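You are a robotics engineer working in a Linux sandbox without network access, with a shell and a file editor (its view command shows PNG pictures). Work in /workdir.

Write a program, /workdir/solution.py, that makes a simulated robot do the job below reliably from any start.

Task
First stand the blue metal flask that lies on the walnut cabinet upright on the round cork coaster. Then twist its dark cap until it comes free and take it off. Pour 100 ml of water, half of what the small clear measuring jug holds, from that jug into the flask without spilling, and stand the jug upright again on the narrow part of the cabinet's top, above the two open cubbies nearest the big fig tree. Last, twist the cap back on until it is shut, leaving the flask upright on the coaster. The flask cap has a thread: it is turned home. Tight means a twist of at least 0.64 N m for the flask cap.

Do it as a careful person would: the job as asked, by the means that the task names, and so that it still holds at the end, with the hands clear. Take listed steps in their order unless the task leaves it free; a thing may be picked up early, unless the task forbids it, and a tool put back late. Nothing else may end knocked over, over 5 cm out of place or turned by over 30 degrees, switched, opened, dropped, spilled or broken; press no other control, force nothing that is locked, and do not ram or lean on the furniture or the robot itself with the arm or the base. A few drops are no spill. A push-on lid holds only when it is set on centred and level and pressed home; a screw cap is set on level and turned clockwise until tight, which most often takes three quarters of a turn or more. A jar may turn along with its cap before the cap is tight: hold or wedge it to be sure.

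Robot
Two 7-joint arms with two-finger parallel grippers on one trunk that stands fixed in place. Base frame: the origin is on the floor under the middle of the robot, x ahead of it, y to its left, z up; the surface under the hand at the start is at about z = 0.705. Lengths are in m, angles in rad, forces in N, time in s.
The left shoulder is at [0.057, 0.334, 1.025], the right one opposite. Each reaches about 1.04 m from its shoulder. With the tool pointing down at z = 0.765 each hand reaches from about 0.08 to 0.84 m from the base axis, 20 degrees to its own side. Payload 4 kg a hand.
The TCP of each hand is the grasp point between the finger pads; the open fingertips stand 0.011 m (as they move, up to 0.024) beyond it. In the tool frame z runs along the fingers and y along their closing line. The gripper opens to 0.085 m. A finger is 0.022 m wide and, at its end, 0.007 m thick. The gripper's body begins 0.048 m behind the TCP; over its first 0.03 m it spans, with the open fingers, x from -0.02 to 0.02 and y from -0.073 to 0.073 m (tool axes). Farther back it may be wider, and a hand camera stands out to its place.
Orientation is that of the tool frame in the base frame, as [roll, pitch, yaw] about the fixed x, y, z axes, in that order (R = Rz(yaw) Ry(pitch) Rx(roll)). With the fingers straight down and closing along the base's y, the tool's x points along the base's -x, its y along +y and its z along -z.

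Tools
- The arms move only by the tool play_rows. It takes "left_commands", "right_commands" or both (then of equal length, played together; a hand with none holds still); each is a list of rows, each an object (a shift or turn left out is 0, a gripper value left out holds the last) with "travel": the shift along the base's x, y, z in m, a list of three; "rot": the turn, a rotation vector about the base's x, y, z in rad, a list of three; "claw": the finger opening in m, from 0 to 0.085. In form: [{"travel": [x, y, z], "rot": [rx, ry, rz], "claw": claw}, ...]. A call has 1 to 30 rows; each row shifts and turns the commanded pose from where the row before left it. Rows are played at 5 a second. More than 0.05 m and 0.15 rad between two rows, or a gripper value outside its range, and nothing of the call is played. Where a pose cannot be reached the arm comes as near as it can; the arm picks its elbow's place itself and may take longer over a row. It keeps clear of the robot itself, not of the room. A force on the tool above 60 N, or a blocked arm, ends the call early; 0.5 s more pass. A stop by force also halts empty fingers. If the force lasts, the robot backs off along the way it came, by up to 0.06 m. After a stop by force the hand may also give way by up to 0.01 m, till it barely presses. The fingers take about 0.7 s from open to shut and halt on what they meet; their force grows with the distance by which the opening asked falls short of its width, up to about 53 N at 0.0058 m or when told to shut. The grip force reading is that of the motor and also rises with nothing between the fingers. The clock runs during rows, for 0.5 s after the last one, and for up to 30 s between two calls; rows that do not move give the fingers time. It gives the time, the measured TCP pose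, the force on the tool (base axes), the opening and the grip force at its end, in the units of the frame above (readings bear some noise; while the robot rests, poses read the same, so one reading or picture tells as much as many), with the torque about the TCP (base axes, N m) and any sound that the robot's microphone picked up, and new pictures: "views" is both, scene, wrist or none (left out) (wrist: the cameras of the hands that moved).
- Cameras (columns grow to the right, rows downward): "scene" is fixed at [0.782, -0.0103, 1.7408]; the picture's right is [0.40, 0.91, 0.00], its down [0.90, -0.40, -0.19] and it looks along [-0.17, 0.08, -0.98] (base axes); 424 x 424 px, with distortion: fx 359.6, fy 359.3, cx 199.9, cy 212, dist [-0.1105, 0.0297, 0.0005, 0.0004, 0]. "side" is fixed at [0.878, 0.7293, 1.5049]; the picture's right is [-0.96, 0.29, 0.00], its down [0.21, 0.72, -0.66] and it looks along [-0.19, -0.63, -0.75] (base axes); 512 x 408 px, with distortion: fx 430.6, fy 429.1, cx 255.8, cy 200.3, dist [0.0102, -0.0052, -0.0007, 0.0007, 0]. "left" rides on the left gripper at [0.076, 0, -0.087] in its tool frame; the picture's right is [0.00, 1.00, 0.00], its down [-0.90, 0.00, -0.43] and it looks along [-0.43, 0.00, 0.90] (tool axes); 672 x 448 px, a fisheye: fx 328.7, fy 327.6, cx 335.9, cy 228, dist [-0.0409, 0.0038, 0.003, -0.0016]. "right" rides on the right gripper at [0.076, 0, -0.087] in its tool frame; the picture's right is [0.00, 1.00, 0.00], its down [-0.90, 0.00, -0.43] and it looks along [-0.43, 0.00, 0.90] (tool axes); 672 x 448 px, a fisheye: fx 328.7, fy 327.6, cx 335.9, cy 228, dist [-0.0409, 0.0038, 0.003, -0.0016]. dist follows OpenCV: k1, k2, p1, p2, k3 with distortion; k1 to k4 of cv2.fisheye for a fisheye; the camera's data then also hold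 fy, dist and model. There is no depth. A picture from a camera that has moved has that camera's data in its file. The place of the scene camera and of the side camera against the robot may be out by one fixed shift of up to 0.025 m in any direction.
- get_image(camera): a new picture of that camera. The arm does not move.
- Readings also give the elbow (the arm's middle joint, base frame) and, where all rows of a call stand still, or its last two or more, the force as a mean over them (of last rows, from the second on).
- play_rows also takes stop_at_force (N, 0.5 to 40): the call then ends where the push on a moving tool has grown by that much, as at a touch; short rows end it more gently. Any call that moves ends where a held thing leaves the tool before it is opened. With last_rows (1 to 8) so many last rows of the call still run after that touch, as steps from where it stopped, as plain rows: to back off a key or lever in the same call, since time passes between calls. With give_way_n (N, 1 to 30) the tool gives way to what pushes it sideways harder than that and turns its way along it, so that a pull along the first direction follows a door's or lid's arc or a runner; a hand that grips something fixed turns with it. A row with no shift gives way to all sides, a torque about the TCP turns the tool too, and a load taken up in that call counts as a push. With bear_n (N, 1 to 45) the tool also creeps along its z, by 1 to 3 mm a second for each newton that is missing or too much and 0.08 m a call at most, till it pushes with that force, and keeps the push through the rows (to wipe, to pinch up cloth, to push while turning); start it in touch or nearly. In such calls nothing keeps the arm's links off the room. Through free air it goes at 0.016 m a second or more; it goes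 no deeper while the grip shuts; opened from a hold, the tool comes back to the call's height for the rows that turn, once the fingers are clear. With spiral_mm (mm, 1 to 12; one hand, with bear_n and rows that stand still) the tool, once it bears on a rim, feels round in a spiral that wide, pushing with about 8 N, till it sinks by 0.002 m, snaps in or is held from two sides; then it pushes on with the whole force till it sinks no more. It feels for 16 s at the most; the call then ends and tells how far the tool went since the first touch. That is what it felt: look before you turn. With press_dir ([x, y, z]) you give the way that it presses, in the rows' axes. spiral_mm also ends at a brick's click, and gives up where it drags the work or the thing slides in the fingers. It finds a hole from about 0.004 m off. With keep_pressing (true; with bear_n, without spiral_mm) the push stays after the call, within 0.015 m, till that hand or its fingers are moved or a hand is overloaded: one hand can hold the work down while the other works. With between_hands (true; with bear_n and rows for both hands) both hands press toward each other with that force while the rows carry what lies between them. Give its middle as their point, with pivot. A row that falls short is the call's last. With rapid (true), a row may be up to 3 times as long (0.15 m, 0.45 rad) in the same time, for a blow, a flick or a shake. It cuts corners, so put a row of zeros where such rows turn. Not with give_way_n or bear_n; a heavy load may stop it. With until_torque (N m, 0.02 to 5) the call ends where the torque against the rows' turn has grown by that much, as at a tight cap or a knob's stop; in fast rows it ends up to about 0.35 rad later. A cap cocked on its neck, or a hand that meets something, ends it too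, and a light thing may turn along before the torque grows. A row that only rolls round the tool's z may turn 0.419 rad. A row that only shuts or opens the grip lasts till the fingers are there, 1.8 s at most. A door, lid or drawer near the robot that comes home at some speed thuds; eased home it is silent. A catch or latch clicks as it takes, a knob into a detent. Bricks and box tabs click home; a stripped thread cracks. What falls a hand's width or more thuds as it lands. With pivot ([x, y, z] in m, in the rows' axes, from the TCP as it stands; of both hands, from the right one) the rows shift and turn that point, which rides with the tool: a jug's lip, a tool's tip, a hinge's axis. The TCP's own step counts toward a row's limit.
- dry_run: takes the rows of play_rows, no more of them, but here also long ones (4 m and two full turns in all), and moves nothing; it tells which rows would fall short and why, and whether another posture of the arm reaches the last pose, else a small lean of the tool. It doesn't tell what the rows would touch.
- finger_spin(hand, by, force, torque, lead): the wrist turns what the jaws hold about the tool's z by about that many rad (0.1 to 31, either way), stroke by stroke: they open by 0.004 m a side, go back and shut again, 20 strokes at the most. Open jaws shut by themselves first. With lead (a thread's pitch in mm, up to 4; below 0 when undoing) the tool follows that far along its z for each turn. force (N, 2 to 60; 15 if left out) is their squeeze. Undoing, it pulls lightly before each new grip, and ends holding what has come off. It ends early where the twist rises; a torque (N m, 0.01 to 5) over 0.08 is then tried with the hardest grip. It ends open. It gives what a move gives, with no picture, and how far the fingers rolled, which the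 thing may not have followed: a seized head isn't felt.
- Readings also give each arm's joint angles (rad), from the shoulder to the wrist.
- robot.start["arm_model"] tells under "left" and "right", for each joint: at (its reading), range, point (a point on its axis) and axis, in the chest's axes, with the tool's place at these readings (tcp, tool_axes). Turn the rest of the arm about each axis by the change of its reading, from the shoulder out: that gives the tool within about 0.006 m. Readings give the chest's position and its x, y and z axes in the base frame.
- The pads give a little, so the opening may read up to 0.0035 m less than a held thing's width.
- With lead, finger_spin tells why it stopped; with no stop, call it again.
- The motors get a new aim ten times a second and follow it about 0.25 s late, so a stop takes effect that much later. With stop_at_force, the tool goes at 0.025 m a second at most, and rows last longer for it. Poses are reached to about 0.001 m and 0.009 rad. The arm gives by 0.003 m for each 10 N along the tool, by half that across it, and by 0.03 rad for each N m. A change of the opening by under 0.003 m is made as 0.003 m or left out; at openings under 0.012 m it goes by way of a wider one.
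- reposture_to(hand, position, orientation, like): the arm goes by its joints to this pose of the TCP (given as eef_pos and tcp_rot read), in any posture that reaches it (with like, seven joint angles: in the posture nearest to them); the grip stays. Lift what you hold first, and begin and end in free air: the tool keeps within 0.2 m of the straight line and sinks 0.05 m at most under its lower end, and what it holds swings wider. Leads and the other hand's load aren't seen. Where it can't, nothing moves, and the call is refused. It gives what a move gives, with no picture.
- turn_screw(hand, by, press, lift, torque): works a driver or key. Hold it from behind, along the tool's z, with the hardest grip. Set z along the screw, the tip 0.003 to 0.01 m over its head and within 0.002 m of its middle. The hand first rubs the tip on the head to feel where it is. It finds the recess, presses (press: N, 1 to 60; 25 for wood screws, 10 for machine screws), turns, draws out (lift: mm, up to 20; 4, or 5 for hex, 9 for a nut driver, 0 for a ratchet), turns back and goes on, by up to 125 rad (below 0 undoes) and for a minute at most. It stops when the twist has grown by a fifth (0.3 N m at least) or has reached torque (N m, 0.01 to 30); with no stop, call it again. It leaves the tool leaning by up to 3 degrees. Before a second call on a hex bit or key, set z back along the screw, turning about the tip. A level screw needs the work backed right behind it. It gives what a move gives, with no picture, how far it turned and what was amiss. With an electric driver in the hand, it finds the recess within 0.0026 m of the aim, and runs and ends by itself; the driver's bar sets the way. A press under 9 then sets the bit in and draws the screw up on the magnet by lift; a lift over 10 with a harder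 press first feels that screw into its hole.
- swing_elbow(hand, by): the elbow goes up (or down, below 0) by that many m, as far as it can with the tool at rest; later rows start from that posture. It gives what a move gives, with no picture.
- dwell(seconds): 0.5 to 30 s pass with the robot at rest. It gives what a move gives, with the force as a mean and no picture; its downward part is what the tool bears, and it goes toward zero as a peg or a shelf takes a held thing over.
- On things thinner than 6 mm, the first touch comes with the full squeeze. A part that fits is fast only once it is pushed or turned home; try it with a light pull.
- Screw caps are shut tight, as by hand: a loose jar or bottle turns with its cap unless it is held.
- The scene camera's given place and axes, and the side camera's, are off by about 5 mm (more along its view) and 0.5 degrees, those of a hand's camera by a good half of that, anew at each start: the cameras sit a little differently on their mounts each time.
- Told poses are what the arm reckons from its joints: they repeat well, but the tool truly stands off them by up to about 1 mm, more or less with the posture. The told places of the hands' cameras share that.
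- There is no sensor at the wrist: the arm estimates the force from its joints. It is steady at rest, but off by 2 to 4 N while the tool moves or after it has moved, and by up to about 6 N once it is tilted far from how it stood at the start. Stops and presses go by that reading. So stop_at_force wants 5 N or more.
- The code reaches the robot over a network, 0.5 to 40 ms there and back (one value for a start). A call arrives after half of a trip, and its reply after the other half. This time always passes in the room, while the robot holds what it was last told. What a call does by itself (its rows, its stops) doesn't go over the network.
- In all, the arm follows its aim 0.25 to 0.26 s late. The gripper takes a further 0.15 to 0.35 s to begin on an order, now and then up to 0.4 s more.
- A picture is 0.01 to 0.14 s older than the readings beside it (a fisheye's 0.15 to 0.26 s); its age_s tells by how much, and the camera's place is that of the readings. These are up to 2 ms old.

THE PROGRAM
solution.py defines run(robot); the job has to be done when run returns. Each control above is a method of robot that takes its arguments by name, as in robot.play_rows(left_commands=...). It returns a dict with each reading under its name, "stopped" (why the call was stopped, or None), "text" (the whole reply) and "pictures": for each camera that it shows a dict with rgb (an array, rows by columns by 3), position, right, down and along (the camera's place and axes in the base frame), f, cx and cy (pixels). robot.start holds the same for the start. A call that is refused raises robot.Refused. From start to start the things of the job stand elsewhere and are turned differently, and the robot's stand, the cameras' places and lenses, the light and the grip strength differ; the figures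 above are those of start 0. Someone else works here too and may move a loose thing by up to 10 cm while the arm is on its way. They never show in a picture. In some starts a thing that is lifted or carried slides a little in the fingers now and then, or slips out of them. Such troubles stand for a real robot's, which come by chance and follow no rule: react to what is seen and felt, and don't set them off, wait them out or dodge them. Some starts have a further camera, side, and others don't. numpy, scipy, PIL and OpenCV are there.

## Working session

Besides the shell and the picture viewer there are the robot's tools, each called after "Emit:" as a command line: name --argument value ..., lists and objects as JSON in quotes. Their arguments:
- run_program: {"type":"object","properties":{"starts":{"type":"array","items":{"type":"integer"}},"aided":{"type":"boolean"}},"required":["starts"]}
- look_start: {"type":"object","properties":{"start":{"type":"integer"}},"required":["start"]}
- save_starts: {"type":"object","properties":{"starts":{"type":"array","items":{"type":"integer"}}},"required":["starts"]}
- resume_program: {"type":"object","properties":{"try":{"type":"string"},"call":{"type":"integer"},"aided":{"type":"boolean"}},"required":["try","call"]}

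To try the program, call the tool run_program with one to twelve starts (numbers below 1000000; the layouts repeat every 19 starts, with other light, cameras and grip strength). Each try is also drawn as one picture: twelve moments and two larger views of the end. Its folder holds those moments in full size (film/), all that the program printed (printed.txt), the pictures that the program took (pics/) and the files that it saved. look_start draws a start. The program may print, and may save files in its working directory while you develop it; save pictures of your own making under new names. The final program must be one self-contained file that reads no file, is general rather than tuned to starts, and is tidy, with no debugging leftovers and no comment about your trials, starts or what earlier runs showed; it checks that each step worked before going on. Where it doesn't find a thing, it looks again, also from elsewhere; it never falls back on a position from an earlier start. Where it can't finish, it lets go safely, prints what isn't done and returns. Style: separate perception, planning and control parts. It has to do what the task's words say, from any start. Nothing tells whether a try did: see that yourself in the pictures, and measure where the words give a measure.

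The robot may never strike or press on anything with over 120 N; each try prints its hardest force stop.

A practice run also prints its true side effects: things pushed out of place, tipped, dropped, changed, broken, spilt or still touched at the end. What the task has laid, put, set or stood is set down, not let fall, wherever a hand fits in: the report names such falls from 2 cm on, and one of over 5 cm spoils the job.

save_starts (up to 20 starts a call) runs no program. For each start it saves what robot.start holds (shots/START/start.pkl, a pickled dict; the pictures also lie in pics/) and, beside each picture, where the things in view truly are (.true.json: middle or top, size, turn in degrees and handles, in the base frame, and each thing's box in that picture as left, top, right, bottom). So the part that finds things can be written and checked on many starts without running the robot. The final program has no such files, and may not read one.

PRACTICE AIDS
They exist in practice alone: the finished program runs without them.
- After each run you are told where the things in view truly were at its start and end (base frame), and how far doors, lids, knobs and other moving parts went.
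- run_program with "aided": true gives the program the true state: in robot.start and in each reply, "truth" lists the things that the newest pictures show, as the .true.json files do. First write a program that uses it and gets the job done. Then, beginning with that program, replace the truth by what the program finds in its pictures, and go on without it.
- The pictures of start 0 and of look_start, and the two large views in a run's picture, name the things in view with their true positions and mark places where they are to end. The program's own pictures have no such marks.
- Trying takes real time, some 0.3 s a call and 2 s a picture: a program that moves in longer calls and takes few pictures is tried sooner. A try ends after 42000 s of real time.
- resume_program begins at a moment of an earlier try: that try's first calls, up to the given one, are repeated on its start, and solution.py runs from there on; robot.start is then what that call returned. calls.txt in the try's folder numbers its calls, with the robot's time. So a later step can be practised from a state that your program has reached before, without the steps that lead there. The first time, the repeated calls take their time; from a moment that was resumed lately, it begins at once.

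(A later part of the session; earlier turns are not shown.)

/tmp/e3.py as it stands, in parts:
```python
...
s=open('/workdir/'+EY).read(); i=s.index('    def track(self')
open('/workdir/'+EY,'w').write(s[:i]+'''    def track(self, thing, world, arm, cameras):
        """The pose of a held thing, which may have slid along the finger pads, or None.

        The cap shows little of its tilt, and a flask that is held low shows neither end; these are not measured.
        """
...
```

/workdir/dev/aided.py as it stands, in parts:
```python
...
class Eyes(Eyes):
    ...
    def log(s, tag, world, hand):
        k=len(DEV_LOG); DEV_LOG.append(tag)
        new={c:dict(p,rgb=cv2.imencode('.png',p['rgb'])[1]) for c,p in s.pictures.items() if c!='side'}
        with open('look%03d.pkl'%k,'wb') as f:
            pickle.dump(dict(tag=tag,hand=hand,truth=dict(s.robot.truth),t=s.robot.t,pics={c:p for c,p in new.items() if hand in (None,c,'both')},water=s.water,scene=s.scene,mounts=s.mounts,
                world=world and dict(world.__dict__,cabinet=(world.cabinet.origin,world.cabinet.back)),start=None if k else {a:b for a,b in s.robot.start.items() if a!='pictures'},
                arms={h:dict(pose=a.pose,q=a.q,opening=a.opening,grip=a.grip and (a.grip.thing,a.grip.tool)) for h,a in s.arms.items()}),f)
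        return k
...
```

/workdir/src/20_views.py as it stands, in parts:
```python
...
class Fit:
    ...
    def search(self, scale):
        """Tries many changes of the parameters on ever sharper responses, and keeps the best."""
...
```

```bash
cd /workdir && cat dev/slides.py; ls runs | sed 's/_start.*//' | sort | uniq -c | tr '\n' ' '; python3 dev/slides.py 020 021 022 023 2>&1 | cut -c1-200 | head -120
```

```text
import re,glob,sys,os,numpy as np
tot={}
for d in sorted(sum((glob.glob('runs/%s_*'%r) for r in sys.argv[1:]),[])):
    f=d+'/log.txt' if os.path.exists(d+'/log.txt') else d+'/printed.txt'
    prev=None; since=None; out=[]; held=0
    for l in open(f):
        m=re.search(r'#(\d+) t([\d.]+) (\w+) (\w) n(\d+) \[(.*?)\].*HELD (\w+) d\[(.*?)\] dt(-?\d+)( dy(-?\d+))?',l)
        if not m:
            if re.search(r'#\d+ t.* n1 .*o0.0[38]',l): pass
            continue
        t=float(m[2]); v=np.array([*map(float,m[8].split(',')),float(m[9]),float(m[11] or 0)]); key=(m[4],m[7])
        if prev and prev[0]==key and t-prev[1]<25:
            dv=v-prev[2]; held+=t-prev[1]
            if np.abs(dv[:3]).max()>=5 and np.abs(v[:3]).max()>=5 or (np.abs(dv[3:]).max()>=5 and np.abs(v[3:]).max()>=5): out.append('%s #%s %s n%s t%.0f..%.0f(+%.0f) z%s %s'%(m[7],m[1],m[3],m[5],prev[1],t,t-since,m[6].split(',')[2],v.astype(int).tolist()))
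        else: since=t
        prev=(key,t,v)
    print(d,'held %.0f s'%held,*out,sep='\n    ' if out else ' ')
      1 002       1 003       1 004       1 005       1 006       1 007       1 008       1 009       1 010       3 011       3 012      12 013       3 014       8 016      12 018      10 019       6 020      12 021      12 022      12 023 runs/020_start57 held 172 s
runs/020_start58 held 200 s
runs/020_start60 held 175 s
runs/020_start63 held 346 s
runs/020_start66 held 280 s
runs/020_start69
    held 331 s
    flask #293 play n9 t702..706(+21) z 0.8236 [22, 2, -7, 23, 0]
    flask #297 play n8 t708..713(+28) z 0.8594 [61, 3, -14, 14, 0]
runs/021_start57 held 239 s
runs/021_start59 held 242 s
runs/021_start61 held 291 s
runs/021_start63 held 378 s
runs/021_start65
    held 250 s
    jug #165 play n23 t330..335(+43) z 0.9078 [-6, -1, 1, 1, 0]
runs/021_start66
    held 393 s
    cap #126 play n5 t231..233(+112) z 0.9686 [-8, 0, -1, 0, 0]
    cap #260 play n14 t486..489(+33) z 0.7443 [-5, 0, 1, 2, 0]
runs/021_start67 held 418 s
runs/021_start69 held 300 s
runs/021_start70 held 259 s
runs/021_start71 held 254 s
runs/021_start73 held 206 s
runs/021_start75 held 230 s
runs/022_start58 held 268 s
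runs/022_start60
    held 379 s
    flask #18 play n1 t47..48(+1) z 0.8025 [15, 0, 63, 0, 0]
    jug #185 play n1 t331..332(+1) z 0.8541 [-35, 0, 29, 0, -3]
    cap #276 play n1 t514..516(+1) z 0.7526 [-20, -2, 13, 0, 0]
runs/022_start62
    held 151 s
    cap #82 play n5 t169..171(+62) z 0.9688 [-22, 1, 22, 5, 0]
    cap #85 play n5 t174..176(+67) z 0.9662 [-16, 0, 27, 30, 0]
    cap #89 play n5 t179..182(+74) z 0.796 [6, 7, 53, 0, 0]
    jug #111 play n1 t230..232(+2) z 0.8192 [-22, -2, 17, 0, 3]
    jug #167 play n28 t324..336(+12) z 0.9002 [-7, 2, 1, 1, -1]
runs/022_start63
    held 367 s
    cap #248 play n1 t424..425(+1) z 0.7702 [-45, 1, 6, 0, 0]
    cap #250 play n2 t427..428(+4) z 0.7886 [-60, 1, 17, 0, 0]
runs/022_start64 held 264 s
runs/022_start65
    held 230 s
    jug #148 play n30 t269..283(+14) z 1.0704 [-8, -2, -4, 2, -2]
runs/022_start67
    held 467 s
    flask #16 play n1 t35..36(+1) z 0.7736 [4, -19, 36, 0, 0]
    jug #182 play n1 t315..317(+2) z 0.8719 [-13, 8, 30, 0, -3]
    jug #183 play n1 t317..318(+3) z 0.8716 [-9, 2, 31, 0, -7]
    jug #184 play n2 t318..319(+4) z 0.8832 [-10, 7, 35, 4, -9]
    cap #257 play n1 t446..447(+1) z 0.7702 [-46, 18, 5, 0, 0]
    cap #259 play n2 t450..451(+5) z 0.7886 [-61, 17, 16, 0, 0]
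runs/022_start68
    held 203 s
    cap #76 play n12 t163..166(+52) z 0.846 [-122, 20, 46, -1, 0]
    jug #145 play n30 t292..307(+34) z 0.9006 [-5, -1, -1, 0, 0]
    cap #176 play n1 t356..357(+1) z 0.7714 [-31, -3, 28, 0, 0]
    cap #178 play n2 t359..360(+4) z 0.7894 [-44, -2, 41, 0, 0]
runs/022_start69
    held 294 s
    flask #19 play n1 t67..68(+1) z 0.7739 [11, 0, 35, 0, 0]
runs/022_start72
    held 231 s
    flask #16 play n1 t43..44(+1) z 0.7731 [6, 2, 35, 0, 0]
    cap #194 play n1 t383..384(+1) z 0.7709 [-14, 4, 44, 0, 0]
    cap #195 play n1 t384..385(+3) z 0.7713 [-15, 18, 44, 0, 0]
    cap #196 play n2 t385..386(+4) z 0.7887 [-27, 17, 57, 0, 0]
runs/022_start74 held 229 s
runs/022_start76
    held 291 s
    flask #21 play n1 t56..57(+1) z 0.8026 [14, 1, 64, 0, 0]
    jug #119 play n1 t247..248(+1) z 0.8426 [-33, 2, 16, 0, 6]
    cap #203 play n1 t399..400(+1) z 0.7711 [-54, 4, -4, 0, 0]
    cap #205 play n2 t402..403(+4) z 0.7893 [-69, 4, 6, 0, 0]
runs/023_start21
    held 217 s
    cap #86 play n5 t180..182(+32) z 0.9299 [-7, 0, 7, 0, 0]
    jug #130 play n1 t253..254(+1) z 0.8188 [-23, -2, 16, 0, 2]
    cap #200 play n1 t373..374(+1) z 0.7704 [-36, 14, 22, 0, 0]
    cap #202 play n2 t376..377(+4) z 0.7882 [-48, 14, 35, 0, 0]
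runs/023_start39 held 300 s
runs/023_start42
    held 194 s
    cap #147 play n5 t308..311(+99) z 0.967 [-195, -54, 136, 0, 0]
    cap #171 play n1 t351..352(+1) z 0.7637 [-54, 19, -18, 0, 0]
    cap #173 play n2 t354..355(+4) z 0.7746 [-62, 19, -10, 0, 0]
    jug #214 play n1 t433..435(+1) z 0.8111 [-17, 1, 12, 0, -2]
    cap #286 play n1 t565..566(+1) z 0.7709 [-79, -13, -41, 0, 0]
    cap #288 play n2 t568..569(+4) z 0.7899 [-94, -13, -29, 0, 0]
    cap #354 repo n0 t688..689(+5) z 0.9369 [-145, -27, 150, 177, 0]
    cap #355 play n5 t689..691(+6) z 0.9791 [-177, -24, 183, 179, 0]
runs/023_start51
    held 255 s
    flask #18 play n1 t45..46(+1) z 0.7734 [10, -2, 35, 0, 0]
runs/023_start56 held 201 s
runs/023_start62
    held 397 s
    jug #118 play n1 t230..232(+1) z 0.8188 [-22, -2, 17, 0, 1]
    cap #209 play n20 t401..405(+56) z 0.8343 [-8, -1, -1, 3, 0]
    cap #225 play n7 t412..430(+80) z 0.8302 [-11, 0, 9, 0, 0]
runs/023_start66
    held 340 s
    flask #18 play n1 t40..42(+1) z 0.8028 [15, -2, 63, 0, 0]
    jug #205 play n24 t360..371(+12) z 0.899 [-9, 0, 4, 1, -2]
    cap #248 play n1 t442..443(+1) z 0.772 [-55, -4, -5, 0, 0]
    cap #250 play n2 t445..446(+4) z 0.7894 [-69, -4, 6, 0, 0]
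runs/023_start68
    held 405 s
    cap #211 play n18 t424..428(+49) z 0.83 [-5, 0, 2, 1, 0]
    cap #228 play n19 t451..455(+76) z 0.9662 [-5, 0, 0, 1, 0]
runs/023_start69
    held 297 s
    flask #19 play n1 t68..69(+1) z 0.7739 [12, -1, 35, 0, 0]
runs/023_start77
    held 289 s
    flask #17 play n1 t41..43(+2) z 0.7732 [11, -1, 34, 0, 0]
    cap #228 play n1 t436..437(+1) z 0.7713 [-10, -9, 49, 0, 0]
```

```bash
cd /workdir && cat src/22_shapes.py src/25_eyes.py
```

```text
# ----------------------------------------------------------------------------------------------
# Perception: colours, and the edges that each thing shows to eyes (n, 3) in its own frame
# ----------------------------------------------------------------------------------------------

def shares(rgb):
    """Each colour's share of the brightness: red, green, blue."""
    return np.moveaxis((rgb + 3) / (rgb.sum(-1, keepdims=True) + 9), -1, 0)


def is_blue(rgb):
    red, green, blue = shares(rgb)
    return (blue - red > 0.10) & (blue > green)


def is_warm(rgb):
    red, green, blue = shares(rgb)
    return (red - blue > 0.025) & (red > green - 0.01)


def is_cork(rgb):
    red, _, blue = shares(rgb)
    return is_warm(rgb) & (red - blue > 0.08)


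def is_dark(rgb):
    return ~is_cork(rgb) & (rgb.max(-1) < 80)


def is_pale(rgb):
    return np.ptp(shares(rgb), axis=0) < 0.10


def bluer(inside, outside):
    return contrast(inside, outside) * np.clip(0.2 + (shares(inside)[2] - shares(outside)[2]) / 0.05, 0, 1)


def warmer(inside, outside):
    (r0, _, b0), (r1, _, b1) = shares(inside), shares(outside)
    return contrast(inside, outside) * np.clip((r0 - b0 - r1 + b1) / 0.05, 0, 1)


def brighter(inside, outside):
    return np.maximum(rise(inside, outside).mean(-1), 0) / 0.3


def darker(inside, outside):
    return np.maximum(-rise(inside, outside).min(-1), 0) / 0.3


def cork(inside, outside):
    return np.maximum(rise(inside, outside)[..., 0], 0) / 0.4 * is_warm(inside)


def hazier(inside, outside):
    """Clear plastic and water lift the weakest colour of what lies behind them."""
    weakest = (rgb.min(-1, keepdims=True) for rgb in (inside, outside))
    return np.maximum(rise(*weakest)[..., 0], 0) / 0.12


def clearer(inside, outside):
    return hazier(outside, inside)


def straight(cue, corners, spacing, across):
    """Edges from corner to corner; their outer side lies to the right when seen against across."""
    corners = np.array(corners, float)
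    for a, b in zip(corners, corners[1:]):
        n = max(3, int(np.linalg.norm(b - a) / spacing))
        yield Edge(cue, a + np.outer(fractions(n), b - a), b - a, np.cross(b - a, across))


class Cone:
    """An upright round body as seen from eyes: its two flanks, and the near and far arcs of its cross sections."""

    def __init__(self, eyes, foot_radius, flare=0.0):
        self.radius, self.flare = foot_radius, flare
        x, y, self.height = eyes.T[..., None]
        self.toward, self.away = np.arctan2(y, x), np.hypot(x, y)
        self.grazing = (foot_radius + flare * self.height) / self.away

    def flanks(self, cue, low, high, n):
        z = low + (high - low) * fractions(n)
        for side in (1, -1):
            out = ring(1, 0, self.toward + side * np.arccos(np.clip(self.grazing, -1, 1)) + 0 * z)
            yield Edge(cue, (self.radius + self.flare * z)[:, None] * out + z[:, None] * UP, UP + self.flare * out, out,
                       np.abs(self.grazing) < 0.95)

    def arc(self, cue, z, n, far=False, end=0, radius=None, visible=True):
        """With end = 1 or -1 the arc bounds the body above or below; else its outer side is away from the axis."""
        angles = self.toward + around(n)
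        out = ring(1, 0, angles)
        return Edge(cue, ring(radius or self.radius + self.flare * z, z, angles), np.cross(UP, out),
                    end * UP + 0.05 * out if end else out, visible & ((np.cos(around(n)) < self.grazing) == far))


# One half of the open gripper as its camera sees it, in mm in the tool frame.
FINGER_LINES = [[(10.9, 0.6, -50.2), (11.2, 7.8, -48.5), (11.2, 14.9, -48.5)],
                [(17.0, 21.1, -58.3), (16.4, 30.1, -47.7)], [(-10.8, 42.6, -23.4), (-10.4, 42.6, 10.9)],
                [(-11.2, 42.7, 10.9), (6.0, 42.1, 10.8)], [(10.1, 42.6, 9.5), (10.1, 49.7, 10.2)],
                [(7.2, 56.0, 0.3), (7.2, 56.1, -21.7)], [(7.0, 62.9, -31.2), (7.4, 68.6, -32.9)],
                [(11.9, 74.2, -40.5), (11.8, 71.6, -61.3)], [(11.5, 43.8, 7.6), (11.6, 43.8, -24.4)]]


def finger_edges(eyes):
    for line, side in itertools.product(FINGER_LINES, (1, -1)):
        yield from straight(contrast, np.array(line) * [1e-3, side * 1e-3, 1e-3], 0.002, (side, 0, 0))


def cabinet_edges(eyes):
    """In the frame whose x points to the wall and whose y runs left along it."""
    d, l = Cabinet.HALF_DEPTH, Cabinet.HALF_LENGTH
    for edge in straight(warmer, [(d, -l - 0.2, 0), (d, l, 0), (-d, l, 0), (-d, -l, 0), (-d - 0.3, -l, 0)], 0.012, UP):
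        edge.visible = (eyes - edge.points[0]) @ unit(edge.out[0])[:, None] < 0.01
        yield edge


def coaster_edges(eyes):
    """The origin is the middle of its upper face."""
    cone = Cone(eyes, COASTER_R - 0.0003)
    yield cone.arc(cork, 0.0, 72, far=True)
    yield cone.arc(cork, -0.0014, 72)


def cap_edges(eyes, base=0.0):
    cone, top = Cone(eyes, FLASK_R - 0.0006), base + CAP_H - 0.0003
    above = cone.height > top + 0.08 * cone.away
    yield from cone.flanks(bluer, base + 0.003, top - 0.003, 6)
    yield cone.arc(darker, top, 48, far=True, end=1, visible=above)
    yield cone.arc(darker, top - 0.0023, 48, visible=above)
    yield cone.arc(contrast, top, 24, end=1, visible=~above)
    if not base:
        yield cone.arc(bluer, 0.0, 32, end=-1)


def flask_edges(eyes, capped, on_side):
    """On its side it shows the bright ring round its foot, which tells its ends apart."""
    cone = Cone(eyes, FLASK_R - 0.0003)
    if on_side:
        yield cone.arc(brighter, 0.0, 48, end=-1, radius=FLASK_R - 0.002)
    yield from cone.flanks(bluer, 0.012, SHOULDER_H - 0.003, 24)
    yield cone.arc(bluer, 0.0093, 32, end=-1, visible=cone.height > 0)
    yield cone.arc(darker, 0.0093, 32, end=-1, visible=cone.height <= 0)
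    if capped:
        yield from cap_edges(eyes, FLASK_H - CAP_H)
    else:
        above = cone.height > MOUTH_H + 0.03
        yield cone.arc(bluer, SHOULDER_H, 36, end=1)
        yield cone.arc(brighter, MOUTH_H, 28, far=True, end=1, radius=NECK_R, visible=above)
        for far in (False, True):
            yield cone.arc(darker, MOUTH_H, 28, far, radius=BORE_R, visible=above)


def rim_edge():
    """The jug's rim: a circle drawn out to a rounded spout."""
    radius, spout, angles = JUG_RIM_R + 0.002, 0.012, np.linspace(0, 2 * np.pi, 721)
    middle = JUG_LIP[0] + 0.001 - spout
    hull = np.where(middle * np.cos(angles)[:, None] + spout > radius,
                    ring(spout, JUG_H, angles) + [middle, 0, 0], ring(radius, JUG_H, angles))
    lengths = np.cumsum([0, *np.linalg.norm(np.diff(hull, axis=0), axis=1)])
    *points, outward = (np.interp(fractions(64) * lengths[-1], lengths, column) for column in (*hull.T, angles))
    return Edge(hazier, np.stack(points, -1), ring(1, 0, outward + np.pi / 2), ring(1, 0, outward))


def handle_edges(eyes):
    """The two sides of the jug's handle, a bent bar of oval section."""
    bend = np.linspace(0.2, np.pi / 2, 5)
    path = np.concatenate([np.linspace((-0.064, 0, 0.134), (-0.076, 0, 0.134), 3),
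                           np.stack([-0.0785 - 0.0175 * np.sin(bend), 0 * bend, 0.1165 + 0.0175 * np.cos(bend)], 1),
                           np.linspace((-0.096, 0, 0.108), (-0.0934, 0, 0.036), 12)])
    along = unit(np.gradient(path, axis=0))
    half_axes = np.stack([0.004 * np.cross(along, [0, 1, 0]), 0 * along + [0, 0.0112, 0]])
    out = unit(np.cross(along, eyes[:, None] - path))
    offset = np.einsum("enk,knj->enj", unit(np.einsum("enj,knj->enk", out, half_axes)), half_axes)
    return [Edge(hazier, path + side * offset, along, side * out) for side in (1, -1)]


def jug_edges(eyes, water, up):
    """water: the height of its surface on the jug's axis; up: the vertical in the jug's frame."""
    wall = Cone(eyes, JUG_FOOT_R, JUG_FLARE)
    yield rim_edge()
    yield from handle_edges(eyes)
    yield from wall.flanks(hazier, 0.01, JUG_H - 0.025, 14)
    yield wall.arc(hazier, JUG_FLOOR, 40, end=-1, radius=inner_radius(JUG_FLOOR), visible=wall.height > 0)
    in_sight = (up[:, 2:] > 0.95) & (wall.height > 0.06)
    through_wall = in_sight & (wall.height < 0.03 + 1.2 * wall.away)
    for far, cue, visible in ((True, hazier, in_sight), (False, clearer, through_wall)):
        edge = wall.arc(cue, water[:, None], 44, far, radius=inner_radius(water.mean()), visible=visible)
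        edge.points = edge.points - (edge.points[..., :2] @ (up[:, :2] / np.maximum(up[:, 2:], 0.9))[..., None]) * UP
        yield edge
# ----------------------------------------------------------------------------------------------
# Perception: finding and following the things
# ----------------------------------------------------------------------------------------------

FIXED = 1e-6


def lying(middle, yaw):
    """A flask on its side with its cap toward this bearing."""
    axis = level(yaw)
    return pose(middle - FLASK_H / 2 * axis, np.column_stack([-UP, np.cross(UP, axis), axis]))


def resting(foot, world):
    """An upright flask here, on the coaster or beside it."""
    raised = world.coaster is not None and span(foot, world.seat) < COASTER_R
    return at_height(pose(foot), TOP_Z + raised * COASTER_H)


def settled(thing, place, world):
    """A measured pose, brought to rest on the top."""
    if lies(place):
        return lying(at_height(place @ pose(FLASK_H / 2 * UP), TOP_Z + FLASK_R)[:3, 3], bearing(place[:3, 2]))
    if thing == "flask":
        return resting(apply(place, 0.1 * UP), world)
    yaw = bearing(place[:3, 0]) if thing == "jug" else 0.0
    return at_height(standing(place[:3, 3], yaw), TOP_Z + (thing == "coaster") * COASTER_H)


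def end_for_end(flask):
    """The lying flask the other way round, which shows nearly the same outline."""
    return lying(apply(flask, (FLASK_H / 2 + 0.009) * UP), bearing(-flask[:3, 2]))


def clears_hand(thing, places, tool):
    """Whether a held thing at these places keeps out of the hand's camera and palm."""
    front = apply(tool, [(0.095, 0, -0.085), (0.065, 0, -0.085), (0.02, 0, -0.048), (-0.02, 0, -0.048)])
    centres, radii = apply(places, SHAPES[thing][:, :3]), SHAPES[thing][:, 3:]
    return (np.linalg.norm(centres[..., None, :] - front, axis=-1) > radii - 0.007).all((-2, -1))


def rough_cabinet(views):
    """The pose of the top, with its front to the robot, whose outline best matches what the views show as wood."""
    step, half, middle = 0.01, 110, np.array([0.6, 0.0, TOP_Z])
    steps = np.arange(-half, half + 1)
    points = middle + step * np.stack(np.meshgrid(steps, steps, 0), -1)[:, :, 0]
    votes = (view.shows(points) * np.where(is_warm(view.colours(view.project(points))), 1, -2) for view in views)
    wood = np.clip(sum(votes), -1, 1).astype(np.float32)
    back, left = np.meshgrid(np.arange(-0.45, 0.27, step), np.arange(-0.54, 0.41, step))
    flat = Cabinet(np.eye(4))
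    inside = flat.margin(flat.point(back, left))
    template = (np.sign(inside) * (np.abs(inside) < 0.08)).astype(np.float32)
    matches = []
    for yaw in range(-90, 91, 2):
        turned = cv2.warpAffine(wood, cv2.getRotationMatrix2D((half, half), yaw, 1), wood.shape)
        _, score, _, (column, row) = cv2.minMaxLoc(cv2.matchTemplate(turned, template, cv2.TM_CCORR))
        shift = ((column - half) * step - back[0, 0], (row - half) * step - left[0, 0], 0)
        matches.append((score, standing(middle, rad(yaw)) @ pose(shift)))
    return max(matches, key=lambda match: match[0])[1]


def fit_cabinet(views, place, shift):
    return Fit(views, lambda values: (cabinet_edges, nudged(place, values)), (shift, shift, FIXED, FIXED, FIXED, shift))


class Eyes:
    """Calibrates the cameras, and finds the cabinet and the things in their pictures."""

    STEP, MENISCUS = 0.01, 0.0011
    FAINT, ENOUGH, SURE = 0.33, 0.46, 0.62

    def __init__(self, robot, arms):
        self.robot, self.arms, self.water = robot, arms, 0.03
        self.pictures, self.taken_at = dict(robot.start["pictures"]), 0
        scene = self.pictures["scene"]
        axes = np.column_stack([scene[axis] for axis in ("right", "down", "along")])
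        self.scene = pose(scene["position"], Rotation.from_matrix(axes).as_matrix())
        self.mounts = {}
        for hand in HANDS:
            view = View(self.pictures[hand], CAMERA_MOUNT)
            self.mounts[hand] = self.aligned(view, finger_edges, np.eye(4), (0.002, 0.002, 0.0035), 0.004)

    @staticmethod
    def aligned(view, shape, place, shifts, turns):
        """The camera's true pose, from a shape whose place is known."""
        fit = Fit([view], lambda values: (shape, nudged(place, values, view.place)), (*shifts, turns, turns, turns))
        return place @ inverse(fit.pose) @ view.place if fit.score > 0.3 else view.place

    def calls(self):
        return sum(arm.calls for arm in self.arms.values())

    def views(self, cameras, world=None, thing=None):
        """Views for finding this thing; the pictures serve until an arm is told anything."""
        if self.taken_at != self.calls():
            self.arms[HANDS[0]].wait(0.5)
            self.pictures, self.taken_at = {}, self.calls()
        for camera in cameras:
            if camera not in self.pictures:
                self.pictures[camera] = self.robot.get_image(camera=camera)["pictures"][camera]
        opaque = {arm: arm.grip for arm in self.arms.values() if arm.grip and arm.grip.thing not in (thing, "jug")}
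        blocks = [arm_bodies(arm.chain, arm.q, arm.opening, opaque.get(arm)) for arm in self.arms.values()]
        blocks += [moved_balls(getattr(world, name), SHAPES[name]) for name in ("flask", "cap")
                   if world and name != thing and getattr(world, name) is not None]
        places = {"scene": self.scene, **{hand: arm.pose @ self.mounts[hand] for hand, arm in self.arms.items()}}
        close = [hand for hand, arm in self.arms.items() if arm.grip and arm.grip.thing == thing != "jug"]
        return [View(self.pictures[c], places[c], np.concatenate(blocks), 3 if c in close else 1) for c in cameras]

    def cabinet(self):
        """Finds the top, and with it corrects the place of the scene camera."""
        scene, *hands = views = self.views(["scene", *HANDS])
        fit = fit_cabinet(hands, rough_cabinet(views), 0.017)
        if fit.score < self.FAINT:
            return None
        self.scene = self.aligned(scene, cabinet_edges, fit.pose, (0.015, 0.015, 0.015), 0.006)
        return Cabinet(fit.pose)

    def refine(self, world):
        """Measures the top anew from close by, and corrects the scene camera by it and by the things on it."""
        scene, *hands = self.views(["scene", *HANDS])
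        world.cabinet = Cabinet(fit_cabinet(hands, world.cabinet.frame, 0.004).pose)

        def edges(eyes):
            parts = [(cabinet_edges, world.cabinet.frame)]
            for thing in ("coaster", "flask", "jug"):
                places = np.tile(getattr(world, thing), (len(eyes), 1, 1))
                parts.append((self.shape(thing, world, np.full(len(eyes), self.water), places), places[0]))
            return [edge.moved(place) for shape, place in parts for edge in shape(apply(inverse(place), eyes))]
        self.scene = self.aligned(scene, edges, np.eye(4), (0.015, 0.015, 0.015), 0.006)

    @staticmethod
    def shape(thing, world, water, poses):
        return {"coaster": coaster_edges, "cap": cap_edges,
                "flask": lambda eyes: flask_edges(eyes, world.capped, poses[:, 2, 2].min() < 0.7),
                "jug": lambda eyes: jug_edges(eyes, water, poses[:, 2, :3])}[thing]

    def fit(self, thing, world, views, place, spreads, centre=None):
        """The thing's pose near this place; for the jug, a seventh value moves the water in it."""
        def model(values):
            poses = nudged(place, values, centre)
            return self.shape(thing, world, self.water + values[:, 6], poses), poses
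        return Fit(views, model, (*spreads, 0.007 if thing == "jug" else FIXED))

    def fit_on_top(self, thing, world, views, place):
        middle = apply(place, (0, 0, FLASK_H / 2)) if lies(place) else place[:3, 3]
        yaw = 0.15 if thing == "jug" or lies(place) else FIXED
        return self.fit(thing, world, views, place, (0.007, 0.007, 0.0008, 0.002, 0.002, yaw), pose(middle))

    def hypotheses(self, thing, world, views, near):
        """Places on the top, anywhere or near a pose, at which the pictures show the thing's colour."""
        spots = world.cabinet.spots(0.03, step=self.STEP)
        if near is not None:
            spots = spots[span(spots, near[:3, 3]) < (0.25 if thing == "flask" else 0.14)]
        x, y, radius, _ = world.cabinet.clutter.T
        spots = spots[(np.hypot(spots[:, :1] - x, spots[:, 1:2] - y) > radius).all(1)]

        def coloured(test, *points):
            votes = [view.shows(p) * (2 * test(view.colours(view.project(p))) - 1) for view in views for p in points]
            return np.sum(votes, 0) > 0.5 * np.sum(np.abs(votes), 0)
        if thing != "flask":
            faces = {"coaster": (is_cork, COASTER_H), "cap": (is_dark, CAP_H), "jug": (is_pale, self.water)}
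            test, height = faces[thing]
            probes = (spots + offset for offset in ring(0.02, height, around(5)))
            return [pose(spot + (thing == "coaster") * COASTER_H * UP) for spot in spots[coloured(test, *probes)]]
        probes = (spots + z * UP for z in (0.08, 0.11, 0.14, 0.16))
        places = [resting(spot, world) for spot in spots[coloured(is_blue, *probes)]]
        middles = spots + FLASK_R * UP
        middles = middles[coloured(is_blue, middles)]
        for yaw in around(36):
            probes = (middles + offset * level(yaw) for offset in (-0.08, -0.05, 0.03, 0.06, 0.09))
            places += [lying(middle, yaw) for middle in middles[coloured(is_blue, *probes)]]
        return places

    def likeliest(self, thing, world, views, places, step):
        """The few of these places, which lie about a step apart, at which the pictures look most like the thing."""
        places, chosen = np.array(places), []
        total, count = np.zeros((2, len(places)))
        for view, first in itertools.product(views, range(0, len(places), 200)):
            part = places[first:first + 200]
            outline = Outline(view, self.shape(thing, world, np.full(len(part), self.water), part), part)
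            width = 0.7 * step * view.focal[0] / np.median(np.linalg.norm(part[:, :3, 3] - view.place[:3, 3], axis=1))
            responses = outline.responses(np.zeros(1), max(width, 1.5))[..., 0]
            total[first:first + 200] += (np.tanh(responses) * outline.shown).sum(1)
            count[first:first + 200] += outline.shown.sum(1)
        for place in places[np.argsort(-total / (count + 20))]:
            if all(differs(place, earlier, 2.5 * step, 40 * step) for earlier in chosen):
                chosen.append(place)
            if len(chosen) == 6:
                break
        return chosen

    def locate(self, thing, world, camera, anywhere=False):
        """Where a thing stands or lies on the top, or None if this camera does not show it well enough."""
        views, known = self.views([camera], world, thing), getattr(world, thing)

        def unmoved(fit):
            return known is not None and not differs(fit.pose, known, 0.015, 0.2)

        def merit(fit):
            return (fit.score + 0.1 * unmoved(fit)) * (fit.count >= 35)

        def best_fit(fits, places):
            fits = fits + [self.fit_on_top(thing, world, views, place) for place in places]
            return max(fits, key=merit, default=None)
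        fit = best_fit([], [] if known is None else [known])
        if not fit or merit(fit) < self.SURE:
            places = self.hypotheses(thing, world, views, None if anywhere else known)
            fit = best_fit([fit] if fit else [], self.likeliest(thing, world, views, places, self.STEP))
            if fit and thing == "jug":
                fit = best_fit([fit], [standing(fit.pose[:3, 3], yaw) for yaw in around(18)])
        if fit and lies(fit.pose):
            ends = fit, self.fit_on_top(thing, world, views, end_for_end(fit.pose))
            fit = max(ends, key=lambda end: end.evidence + 8 * unmoved(end))
        if not fit or merit(fit) < self.ENOUGH:
            return None
        return settled(thing, self.fit_on_top(thing, world, views, settled(thing, fit.pose, world)).pose, world)

    def distance(self, camera, place):
        eye = self.scene if camera == "scene" else self.arms[camera].pose @ self.mounts[camera]
        return gap(eye, place)[0]

    def capped(self, world, cameras):
        """Whether the standing flask looks more as if its cap were on it than off."""
        def evidence(capped):
            views = (self.views([camera], world, "flask") for camera in cameras)
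            return sum(self.fit_on_top("flask", world.but(capped=capped), view, world.flask).evidence for view in views)
        return evidence(True) > evidence(False)

    def gauge(self, world, camera):
        """The water (ml) in the standing jug, or None if its level does not show."""
        fit = self.fit_on_top("jug", world, self.views([camera], world, "jug"), world.jug)
        if fit.score < self.FAINT or fit.errors[6] > 0.0015:
            return None
        self.water += fit.values[6]
        return volume_to(self.water - self.MENISCUS)

    def track(self, thing, world, arm, cameras):
        """The pose of a held thing, which may have slid along the finger pads, or None.

        The cap shows little of its tilt, and a flask that is held low shows neither end; these are not measured.
        """
        views, unslid = self.views(cameras, world, thing), arm.pose @ inverse(arm.grip.unslid.tool)
        swing = 0.005 if thing == "cap" else 0.05
        sink = FIXED if arm.grip.unslid in HOLD_GRIPS else 0.005
        closing = arm.pose[:3, 1]
        across = unit(np.cross(closing, arm.held[:3, 2]))
        pads = pose(arm.pose[:3, 3], np.column_stack([across, closing, np.cross(across, closing)]))
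        steps = itertools.product(range(-4, 5), range(-6, 7), range(-8, 9))
        grid = nudged(arm.held, np.array([(0.005 * x, 0, sink * z, 0, swing * a, 0) for x, z, a in steps]), pads)
        slid = self.likeliest(thing, world, views, grid[clears_hand(thing, grid, arm.pose)], 0.005)
        spreads = (0.004, 0.001, 0.8 * sink, 0.003, swing, 0.03 if thing == "jug" else FIXED)
        fits = [self.fit(thing, world, views, place, spreads, pads) for place in (arm.held, unslid, *slid)]
        fit = max(fits, key=lambda fit: (clears_hand(thing, fit.pose, arm.pose), fit.evidence + 4 * (fit is fits[0])))
        return fit.pose if fit.score > self.FAINT else None
```

```bash
cd /workdir && cat > dev/slides2.py <<'E'
import re,glob,sys,os,numpy as np
n=0
for d in sorted(sum((glob.glob('runs/%s_*'%r) for r in sys.argv[1:]),[])):
    f=d+'/log.txt' if os.path.exists(d+'/log.txt') else d+'/printed.txt'
    prev={}; out=[]; fake=False; n+=1; since={}
    for l in open(f):
        if l.startswith('FAKE slip'): fake=True
        if l.startswith('Trouble'): fake=False; prev={}
        m=re.search(r'#(\d+) t([\d.]+) (\w+) (\w) n(\d+) \[(.*?)\] o([\d.]+)',l)
        if not m or fake: continue
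        h=re.search(r'HELD (\w+) d\[(.*?)\] dt(-?\d+)( dy(-?\d+))?',l); hand=m[4]
        if not h:
            prev[hand]=None; continue
        if m[5]=='1' and m[3]=='play' and float(m[7])>0.07: prev[hand]=None; continue
        t=float(m[2]); v=np.array([*map(float,h[2].split(',')),float(h[3]),float(h[5] or 0)])
        p=prev.get(hand) or (np.zeros(5),t)
        if not prev.get(hand): since[hand]=t
        dv=v-p[0]
        if np.hypot(dv[0],dv[2])>=4.5 and np.hypot(v[0],v[2])>np.hypot(p[0][0],p[0][2]) or abs(dv[3])>=5 and abs(v[3])>abs(p[0][3]):
            out.append('%s#%s(+%.0f) %.0fmm %ddeg%s'%(h[1],m[1],t-since[hand],np.hypot(dv[0],dv[2]),dv[3],' OUT' if 'left the tool' in l else ''))
        prev[hand]=(v,t)
    if out: print(d[5:],' | '.join(out))
print(n)
E
python3 dev/slides2.py 012 013 014 016 018 019 020 021 022 023 | cut -c1-260; grep -l "left the tool" runs/*/log.txt runs/*/printed.txt 2>/dev/null | tr '\n' ' '
```

```text
013_start39 flask#11(+3) 13mm 0deg
013_start42 jug#10(+0) 27mm 18deg | flask#24(+0) 6mm -2deg | flask#25(+3) 0mm 6deg | flask#30(+7) 5mm 0deg
013_start50 jug#105(+0) 5mm 1deg | cap#178(+0) 6mm 0deg | cap#182(+0) 5mm 0deg
013_start51 flask#10(+0) 13mm -5deg | flask#11(+3) 4mm 17deg
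013_start53 jug#106(+0) 5mm 1deg | cap#174(+0) 6mm 0deg
013_start56 jug#92(+0) 21mm 2deg | jug#109(+27) 6mm 2deg
014_start56 jug#9(+0) 5mm 2deg | jug#11(+7) 7mm 1deg | jug#32(+49) 6mm 4deg
016_start59 jug#11(+0) 9mm 2deg | jug#133(+34) 6mm 0deg | cap#166(+0) 9mm 0deg | cap#229(+0) 5mm 0deg
016_start60 cap#223(+0) 5mm 0deg
016_start66 jug#138(+0) 7mm 4deg | jug#170(+11) 10mm 0deg | cap#297(+0) 5mm 0deg
016_start69 flask#106(+144) 25mm 0deg
018_start64 jug#65(+12) 6mm 0deg
018_start65 jug#67(+11) 5mm 0deg | jug#75(+35) 7mm 0deg
018_start66 jug#69(+11) 9mm 1deg
018_start70 jug#62(+10) 5mm 0deg
019_start62 jug#41(+52) 6mm 0deg
019_start64 jug#43(+13) 6mm 0deg
019_start65 jug#19(+0) 7mm 1deg | jug#44(+12) 6mm 1deg | jug#56(+40) 5mm 0deg
019_start66 jug#17(+0) 11mm 6deg
019_start68 jug#23(+13) 9mm 1deg | jug#38(+44) 6mm 1deg
019_start70 jug#41(+10) 5mm 0deg
020_start66 cap#260(+0) 6mm 0deg
020_start69 flask#293(+101) 23mm 23deg | flask#297(+108) 39mm -9deg
021_start57 cap#233(+0) 6mm 0deg
021_start59 cap#233(+0) 6mm 0deg
021_start61 jug#162(+11) 5mm 0deg | cap#259(+0) 5mm 0deg
021_start63 cap#335(+0) 6mm 0deg | cap#339(+0) 6mm 0deg
021_start65 jug#123(+0) 6mm 1deg | jug#165(+43) 6mm 1deg
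021_start66 cap#126(+3) 7mm 0deg | cap#242(+0) 6mm 0deg | cap#260(+33) 5mm 2deg | cap#351(+0) 5mm 0deg
021_start67 cap#295(+0) 5mm 0deg | cap#299(+0) 5mm 0deg | cap#303(+0) 5mm 0deg | cap#307(+0) 5mm 0deg | cap#311(+0) 5mm 0deg | cap#315(+0) 5mm 0deg | cap#319(+0) 5mm 0deg | cap#323(+0) 5mm 0deg | cap#327(+0) 5mm 0deg | cap#331(+0) 5mm 0deg | cap#335(+0) 6mm 0d
021_start69 cap#233(+0) 5mm 0deg
021_start70 cap#221(+0) 5mm 0deg
022_start60 cap#109(+0) 5mm 0deg
022_start62 flask#18(+0) 5mm -2deg | flask#19(+3) 1mm 6deg | cap#82(+3) 30mm 5deg | cap#85(+8) 8mm 25deg | cap#89(+15) 35mm -30deg OUT | jug#167(+12) 9mm 1deg
022_start63 cap#344(+0) 5mm 0deg | cap#348(+0) 5mm 0deg | cap#352(+0) 6mm 0deg | cap#356(+0) 5mm 0deg | cap#360(+0) 6mm 0deg
022_start64 jug#142(+13) 6mm 0deg | cap#217(+0) 5mm 0deg | cap#221(+0) 6mm 0deg
022_start65 jug#119(+0) 5mm 1deg | jug#148(+14) 11mm 2deg | cap#232(+0) 5mm 0deg
022_start67 flask#35(+7) 5mm 0deg | cap#366(+0) 5mm 0deg | cap#370(+0) 5mm 0deg | cap#378(+0) 5mm 0deg | cap#382(+0) 5mm 0deg | cap#386(+0) 5mm 0deg | cap#390(+0) 5mm 0deg | cap#394(+0) 6mm 0deg | cap#398(+0) 7mm 0deg
022_start68 cap#76(+12) 129mm -1deg OUT | jug#145(+34) 5mm 0deg
022_start69 cap#249(+0) 5mm 0deg
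022_start74 cap#218(+0) 5mm 0deg
023_start21 cap#86(+4) 7mm 0deg
023_start39 flask#16(+3) 6mm 1deg | jug#135(+0) 5mm 1deg
023_start42 jug#17(+0) 48mm 1deg | flask#63(+0) 6mm -2deg | flask#64(+3) 0mm 5deg | cap#147(+10) 237mm 0deg OUT | cap#320(+0) 82mm 0deg OUT | cap#352(+0) 20mm 3deg | cap#354(+5) 189mm 174deg OUT | cap#355(+0) 255mm 179deg
023_start51 jug#173(+15) 5mm -1deg
023_start62 flask#18(+0) 5mm -1deg | cap#209(+56) 8mm 1deg | cap#225(+0) 14mm 0deg | cap#289(+0) 5mm 0deg | cap#293(+0) 5mm 0deg | cap#297(+0) 7mm 0deg | cap#301(+0) 5mm 0deg
023_start66 jug#172(+0) 6mm 3deg | jug#205(+12) 9mm 1deg | cap#365(+0) 5mm 0deg
023_start68 cap#211(+49) 5mm 1deg | cap#228(+5) 5mm 1deg
023_start69 cap#257(+0) 5mm 0deg
023_start77 cap#318(+0) 5mm 0deg
90
runs/022_start62/log.txt runs/022_start68/log.txt runs/023_start42/log.txt runs/004_start0/printed.txt runs/023_start42/printed.txt 
```

```bash
cd /workdir && grep -n -E "^ *#(1[0-9]|2[0-4]) |FAKE|Trouble|track" runs/023_start42/log.txt | head -40 | sed -E 's/M\[[^]]*\]//; s/q\[[^]]*\]//' | cut -c1-250; grep -E "^ *#(8|9|1[0-4]) " runs/013_start42/printed.txt | sed -E 's/M\[[^]]*\]//; s/q\[[^]]*\]//' | cut -c1-250
```

```text
20:  #10 t31.2 repo r n0 [0.7264, -0.0455, 0.7915] o0.0853 F[0.6, -0.4, 2.0]   |
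21:  #11 t34.9 repo r n0 [0.8129, -0.0959, 0.8838] o0.0853 F[-1.0, 2.2, 1.0]   |
22:  #12 t36.2 play r n1 [0.8128, -0.0958, 0.8839] o0.0503 F[-1.1, 2.3, 1.1]   | lag[0, 0, 0]
24:  #15 t40.4 play r n12 [0.8813, -0.0994, 0.81] o0.0503 F[-1.1, 0.7, 0.7]   | lag[1, 0, 1]
25:  #16 t41.9 play r n1 [0.8807, -0.0997, 0.8096] o0.0221 F[-1.7, 1.6, 1.0]   | lag[0, 0, 0] jug[0.964, -0.107, 0.778] y175 t0
26:  #17 t44.1 play r n4 [0.8719, -0.0994, 0.8546] o0.0221 F[-1.9, 0.1, 3.3]   | lag[0, 0, 1] HELD jug d[-44, 1, 20] dt1 dy0 | jug[0.937, -0.105, 0.779] y175 t2
27:FAKE slip jug at 0.044
28:  #18 t46.2 play r n1 [0.8717, -0.0997, 0.8539] o0.0425 F[-0.4, 1.4, 1.0]   | lag[0, 0, 0] HELD jug d[-44, 3, 21] dt0 dy0 | jug[0.937, -0.107, 0.777] y176 t0
29:Trouble: the jug slipped out of the right hand.
30:  #19 t47.4 play r n1 [0.8717, -0.0997, 0.854] o0.0503 F[-0.4, 1.3, 1.1]   | lag[0, 0, 0]
31:  #20 t49.9 play r n10 [0.8061, -0.0954, 0.9281] o0.0503 F[-0.5, 0.3, 1.7]   | lag[1, -1, 0]
32:  #21 t53.0 play l n11 [0.7469, 0.1025, 0.9786] o0.0853 F[3.0, 3.4, -0.5]   | lag[1, 0, 0]
33:  #22 t57.2 play r n18 [0.668, -0.3739, 1.0215] o0.0503 F[0.2, -1.7, 0.5]   | lag[0, 0, 0] pot[0.812, -0.712, 0.884] y-90 t0
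52:  look27 track jug right ok 0.50 n140 lean 0.1 slide [0, 0, 0] a0.4 ERR [0, -1, 1] dt0.1 dy0 (5.7s)
55:  look28 track jug right ok 0.51 n149 lean 0.5 slide [0, 0, 0] a0.3 ERR [1, -1, 1] dt-0.5 dy0 (5.6s)
63:FAKE shove coaster [-0.048 -0.022  0.   ]
65:FAKE shove flask [ 0.009 -0.04   0.   ]
76:  look35 track flask left ok 0.73 n111 lean 3.9 slide [1, 0, 4] a3.9 ERR [0, 0, 0] dt-0.1 (3.7s)
81:  look39 track flask left ok 0.70 n114 lean 0.5 slide [0, 0, 0] a0.3 ERR [0, 0, 1] dt0.5 (4.1s)
84:  look40 track flask left ok 0.71 n113 lean 0.2 slide [0, 0, 0] a0.1 ERR [0, 1, 1] dt0.2 (4.1s)
153:  look47 track cap left ok 0.64 n48 lean 0.1 slide [-1, 0, 0] a0.0 ERR [1, 0, 0] dt-0.9 (3.8s)
156:Trouble: the cap slipped out of the left hand.
179:FAKE slip cap at 0.032
183:Trouble: the cap slipped out of the left hand.
204:  look68 track cap left ok 0.70 n48 lean 0.1 slide [0, 0, 1] a0.0 ERR [1, 0, -1] dt0.1 (3.1s)
207:  look69 track cap left ok 0.63 n48 lean 0.2 slide [0, 0, 0] a0.0 ERR [0, 0, 0] dt0.2 (2.8s)
226:FAKE slip jug at 0.019
228:Trouble: the jug slipped out of the right hand.
258:  look94 track jug right ok 0.46 n297 lean 1.4 slide [-2, 0, 5] a1.0 ERR [-1, -1, 1] dt0.4 dy-0 (5.3s)
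262:  look96 track jug right ok 0.59 n275 lean 0.4 slide [0, 1, -1] a0.3 ERR [0, -1, 0] dt-0.6 dy-1 (4.9s)
266:  look98 track jug right ok 0.59 n273 lean 0.3 slide [0, 0, 0] a0.1 ERR [0, 0, -1] dt0.3 dy-1 (5.0s)
270:  look99 track jug right ok 0.47 n296 lean 0.9 slide [1, 0, 0] a1.5 ERR [0, 0, -1] dt0.9 dy0 (4.8s)
274:  look100 track jug right ok 0.56 n264 lean 0.4 slide [0, 0, 1] a0.4 ERR [-1, 0, 0] dt-0.6 dy1 (5.0s)
296:FAKE slip cap at 0.041
300:Trouble: the cap slipped out of the left hand.
340:Trouble: the cap slipped out of the left hand.
382:Trouble: the left arm was stopped (left hand): the held thing left the tool; the commanded pose is now the measured one.
419:Trouble: the left hand finds no way to the cap.
  #8 t24.6 play r n10 [0.8795, -0.1, 0.8094] o0.0503 F[-1.8, -0.2, 2.4]   |
  #9 t26.1 play r n1 [0.8796, -0.1008, 0.8092] o0.0221 F[-2.4, -0.3, 2.8]   | jug[0.964, -0.107, 0.778] y176 t0
  #10 t32.6 play r n29 [0.5781, -0.4393, 0.8597] o0.0221 F[0.6, -0.4, -1.9]   | HELD jug d[-22, 2, 15] dt18 dy0 | jug[0.642, -0.397, 0.802] y-146 t19 pot[0.812, -0.712, 0.884] y-90 t0 saucer[0.825, -0.71, 0.714] y-90 t0
  #13 t34.4 play r n6 [0.5779, -0.4391, 0.8206] o0.0221 F[-2.5, 0.5, 4.4]   | HELD jug d[-6, 2, 5] dt3 dy0 | jug[0.648, -0.393, 0.782] y-146 t5
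  #14 t36.0 play r n5 [0.5779, -0.4395, 0.811] o0.0221 F[-4.6, -0.8, 2.9]   | HELD jug d[-1, 2, 2] dt0 dy0 | jug[0.649, -0.393, 0.778] y-146 t1
```

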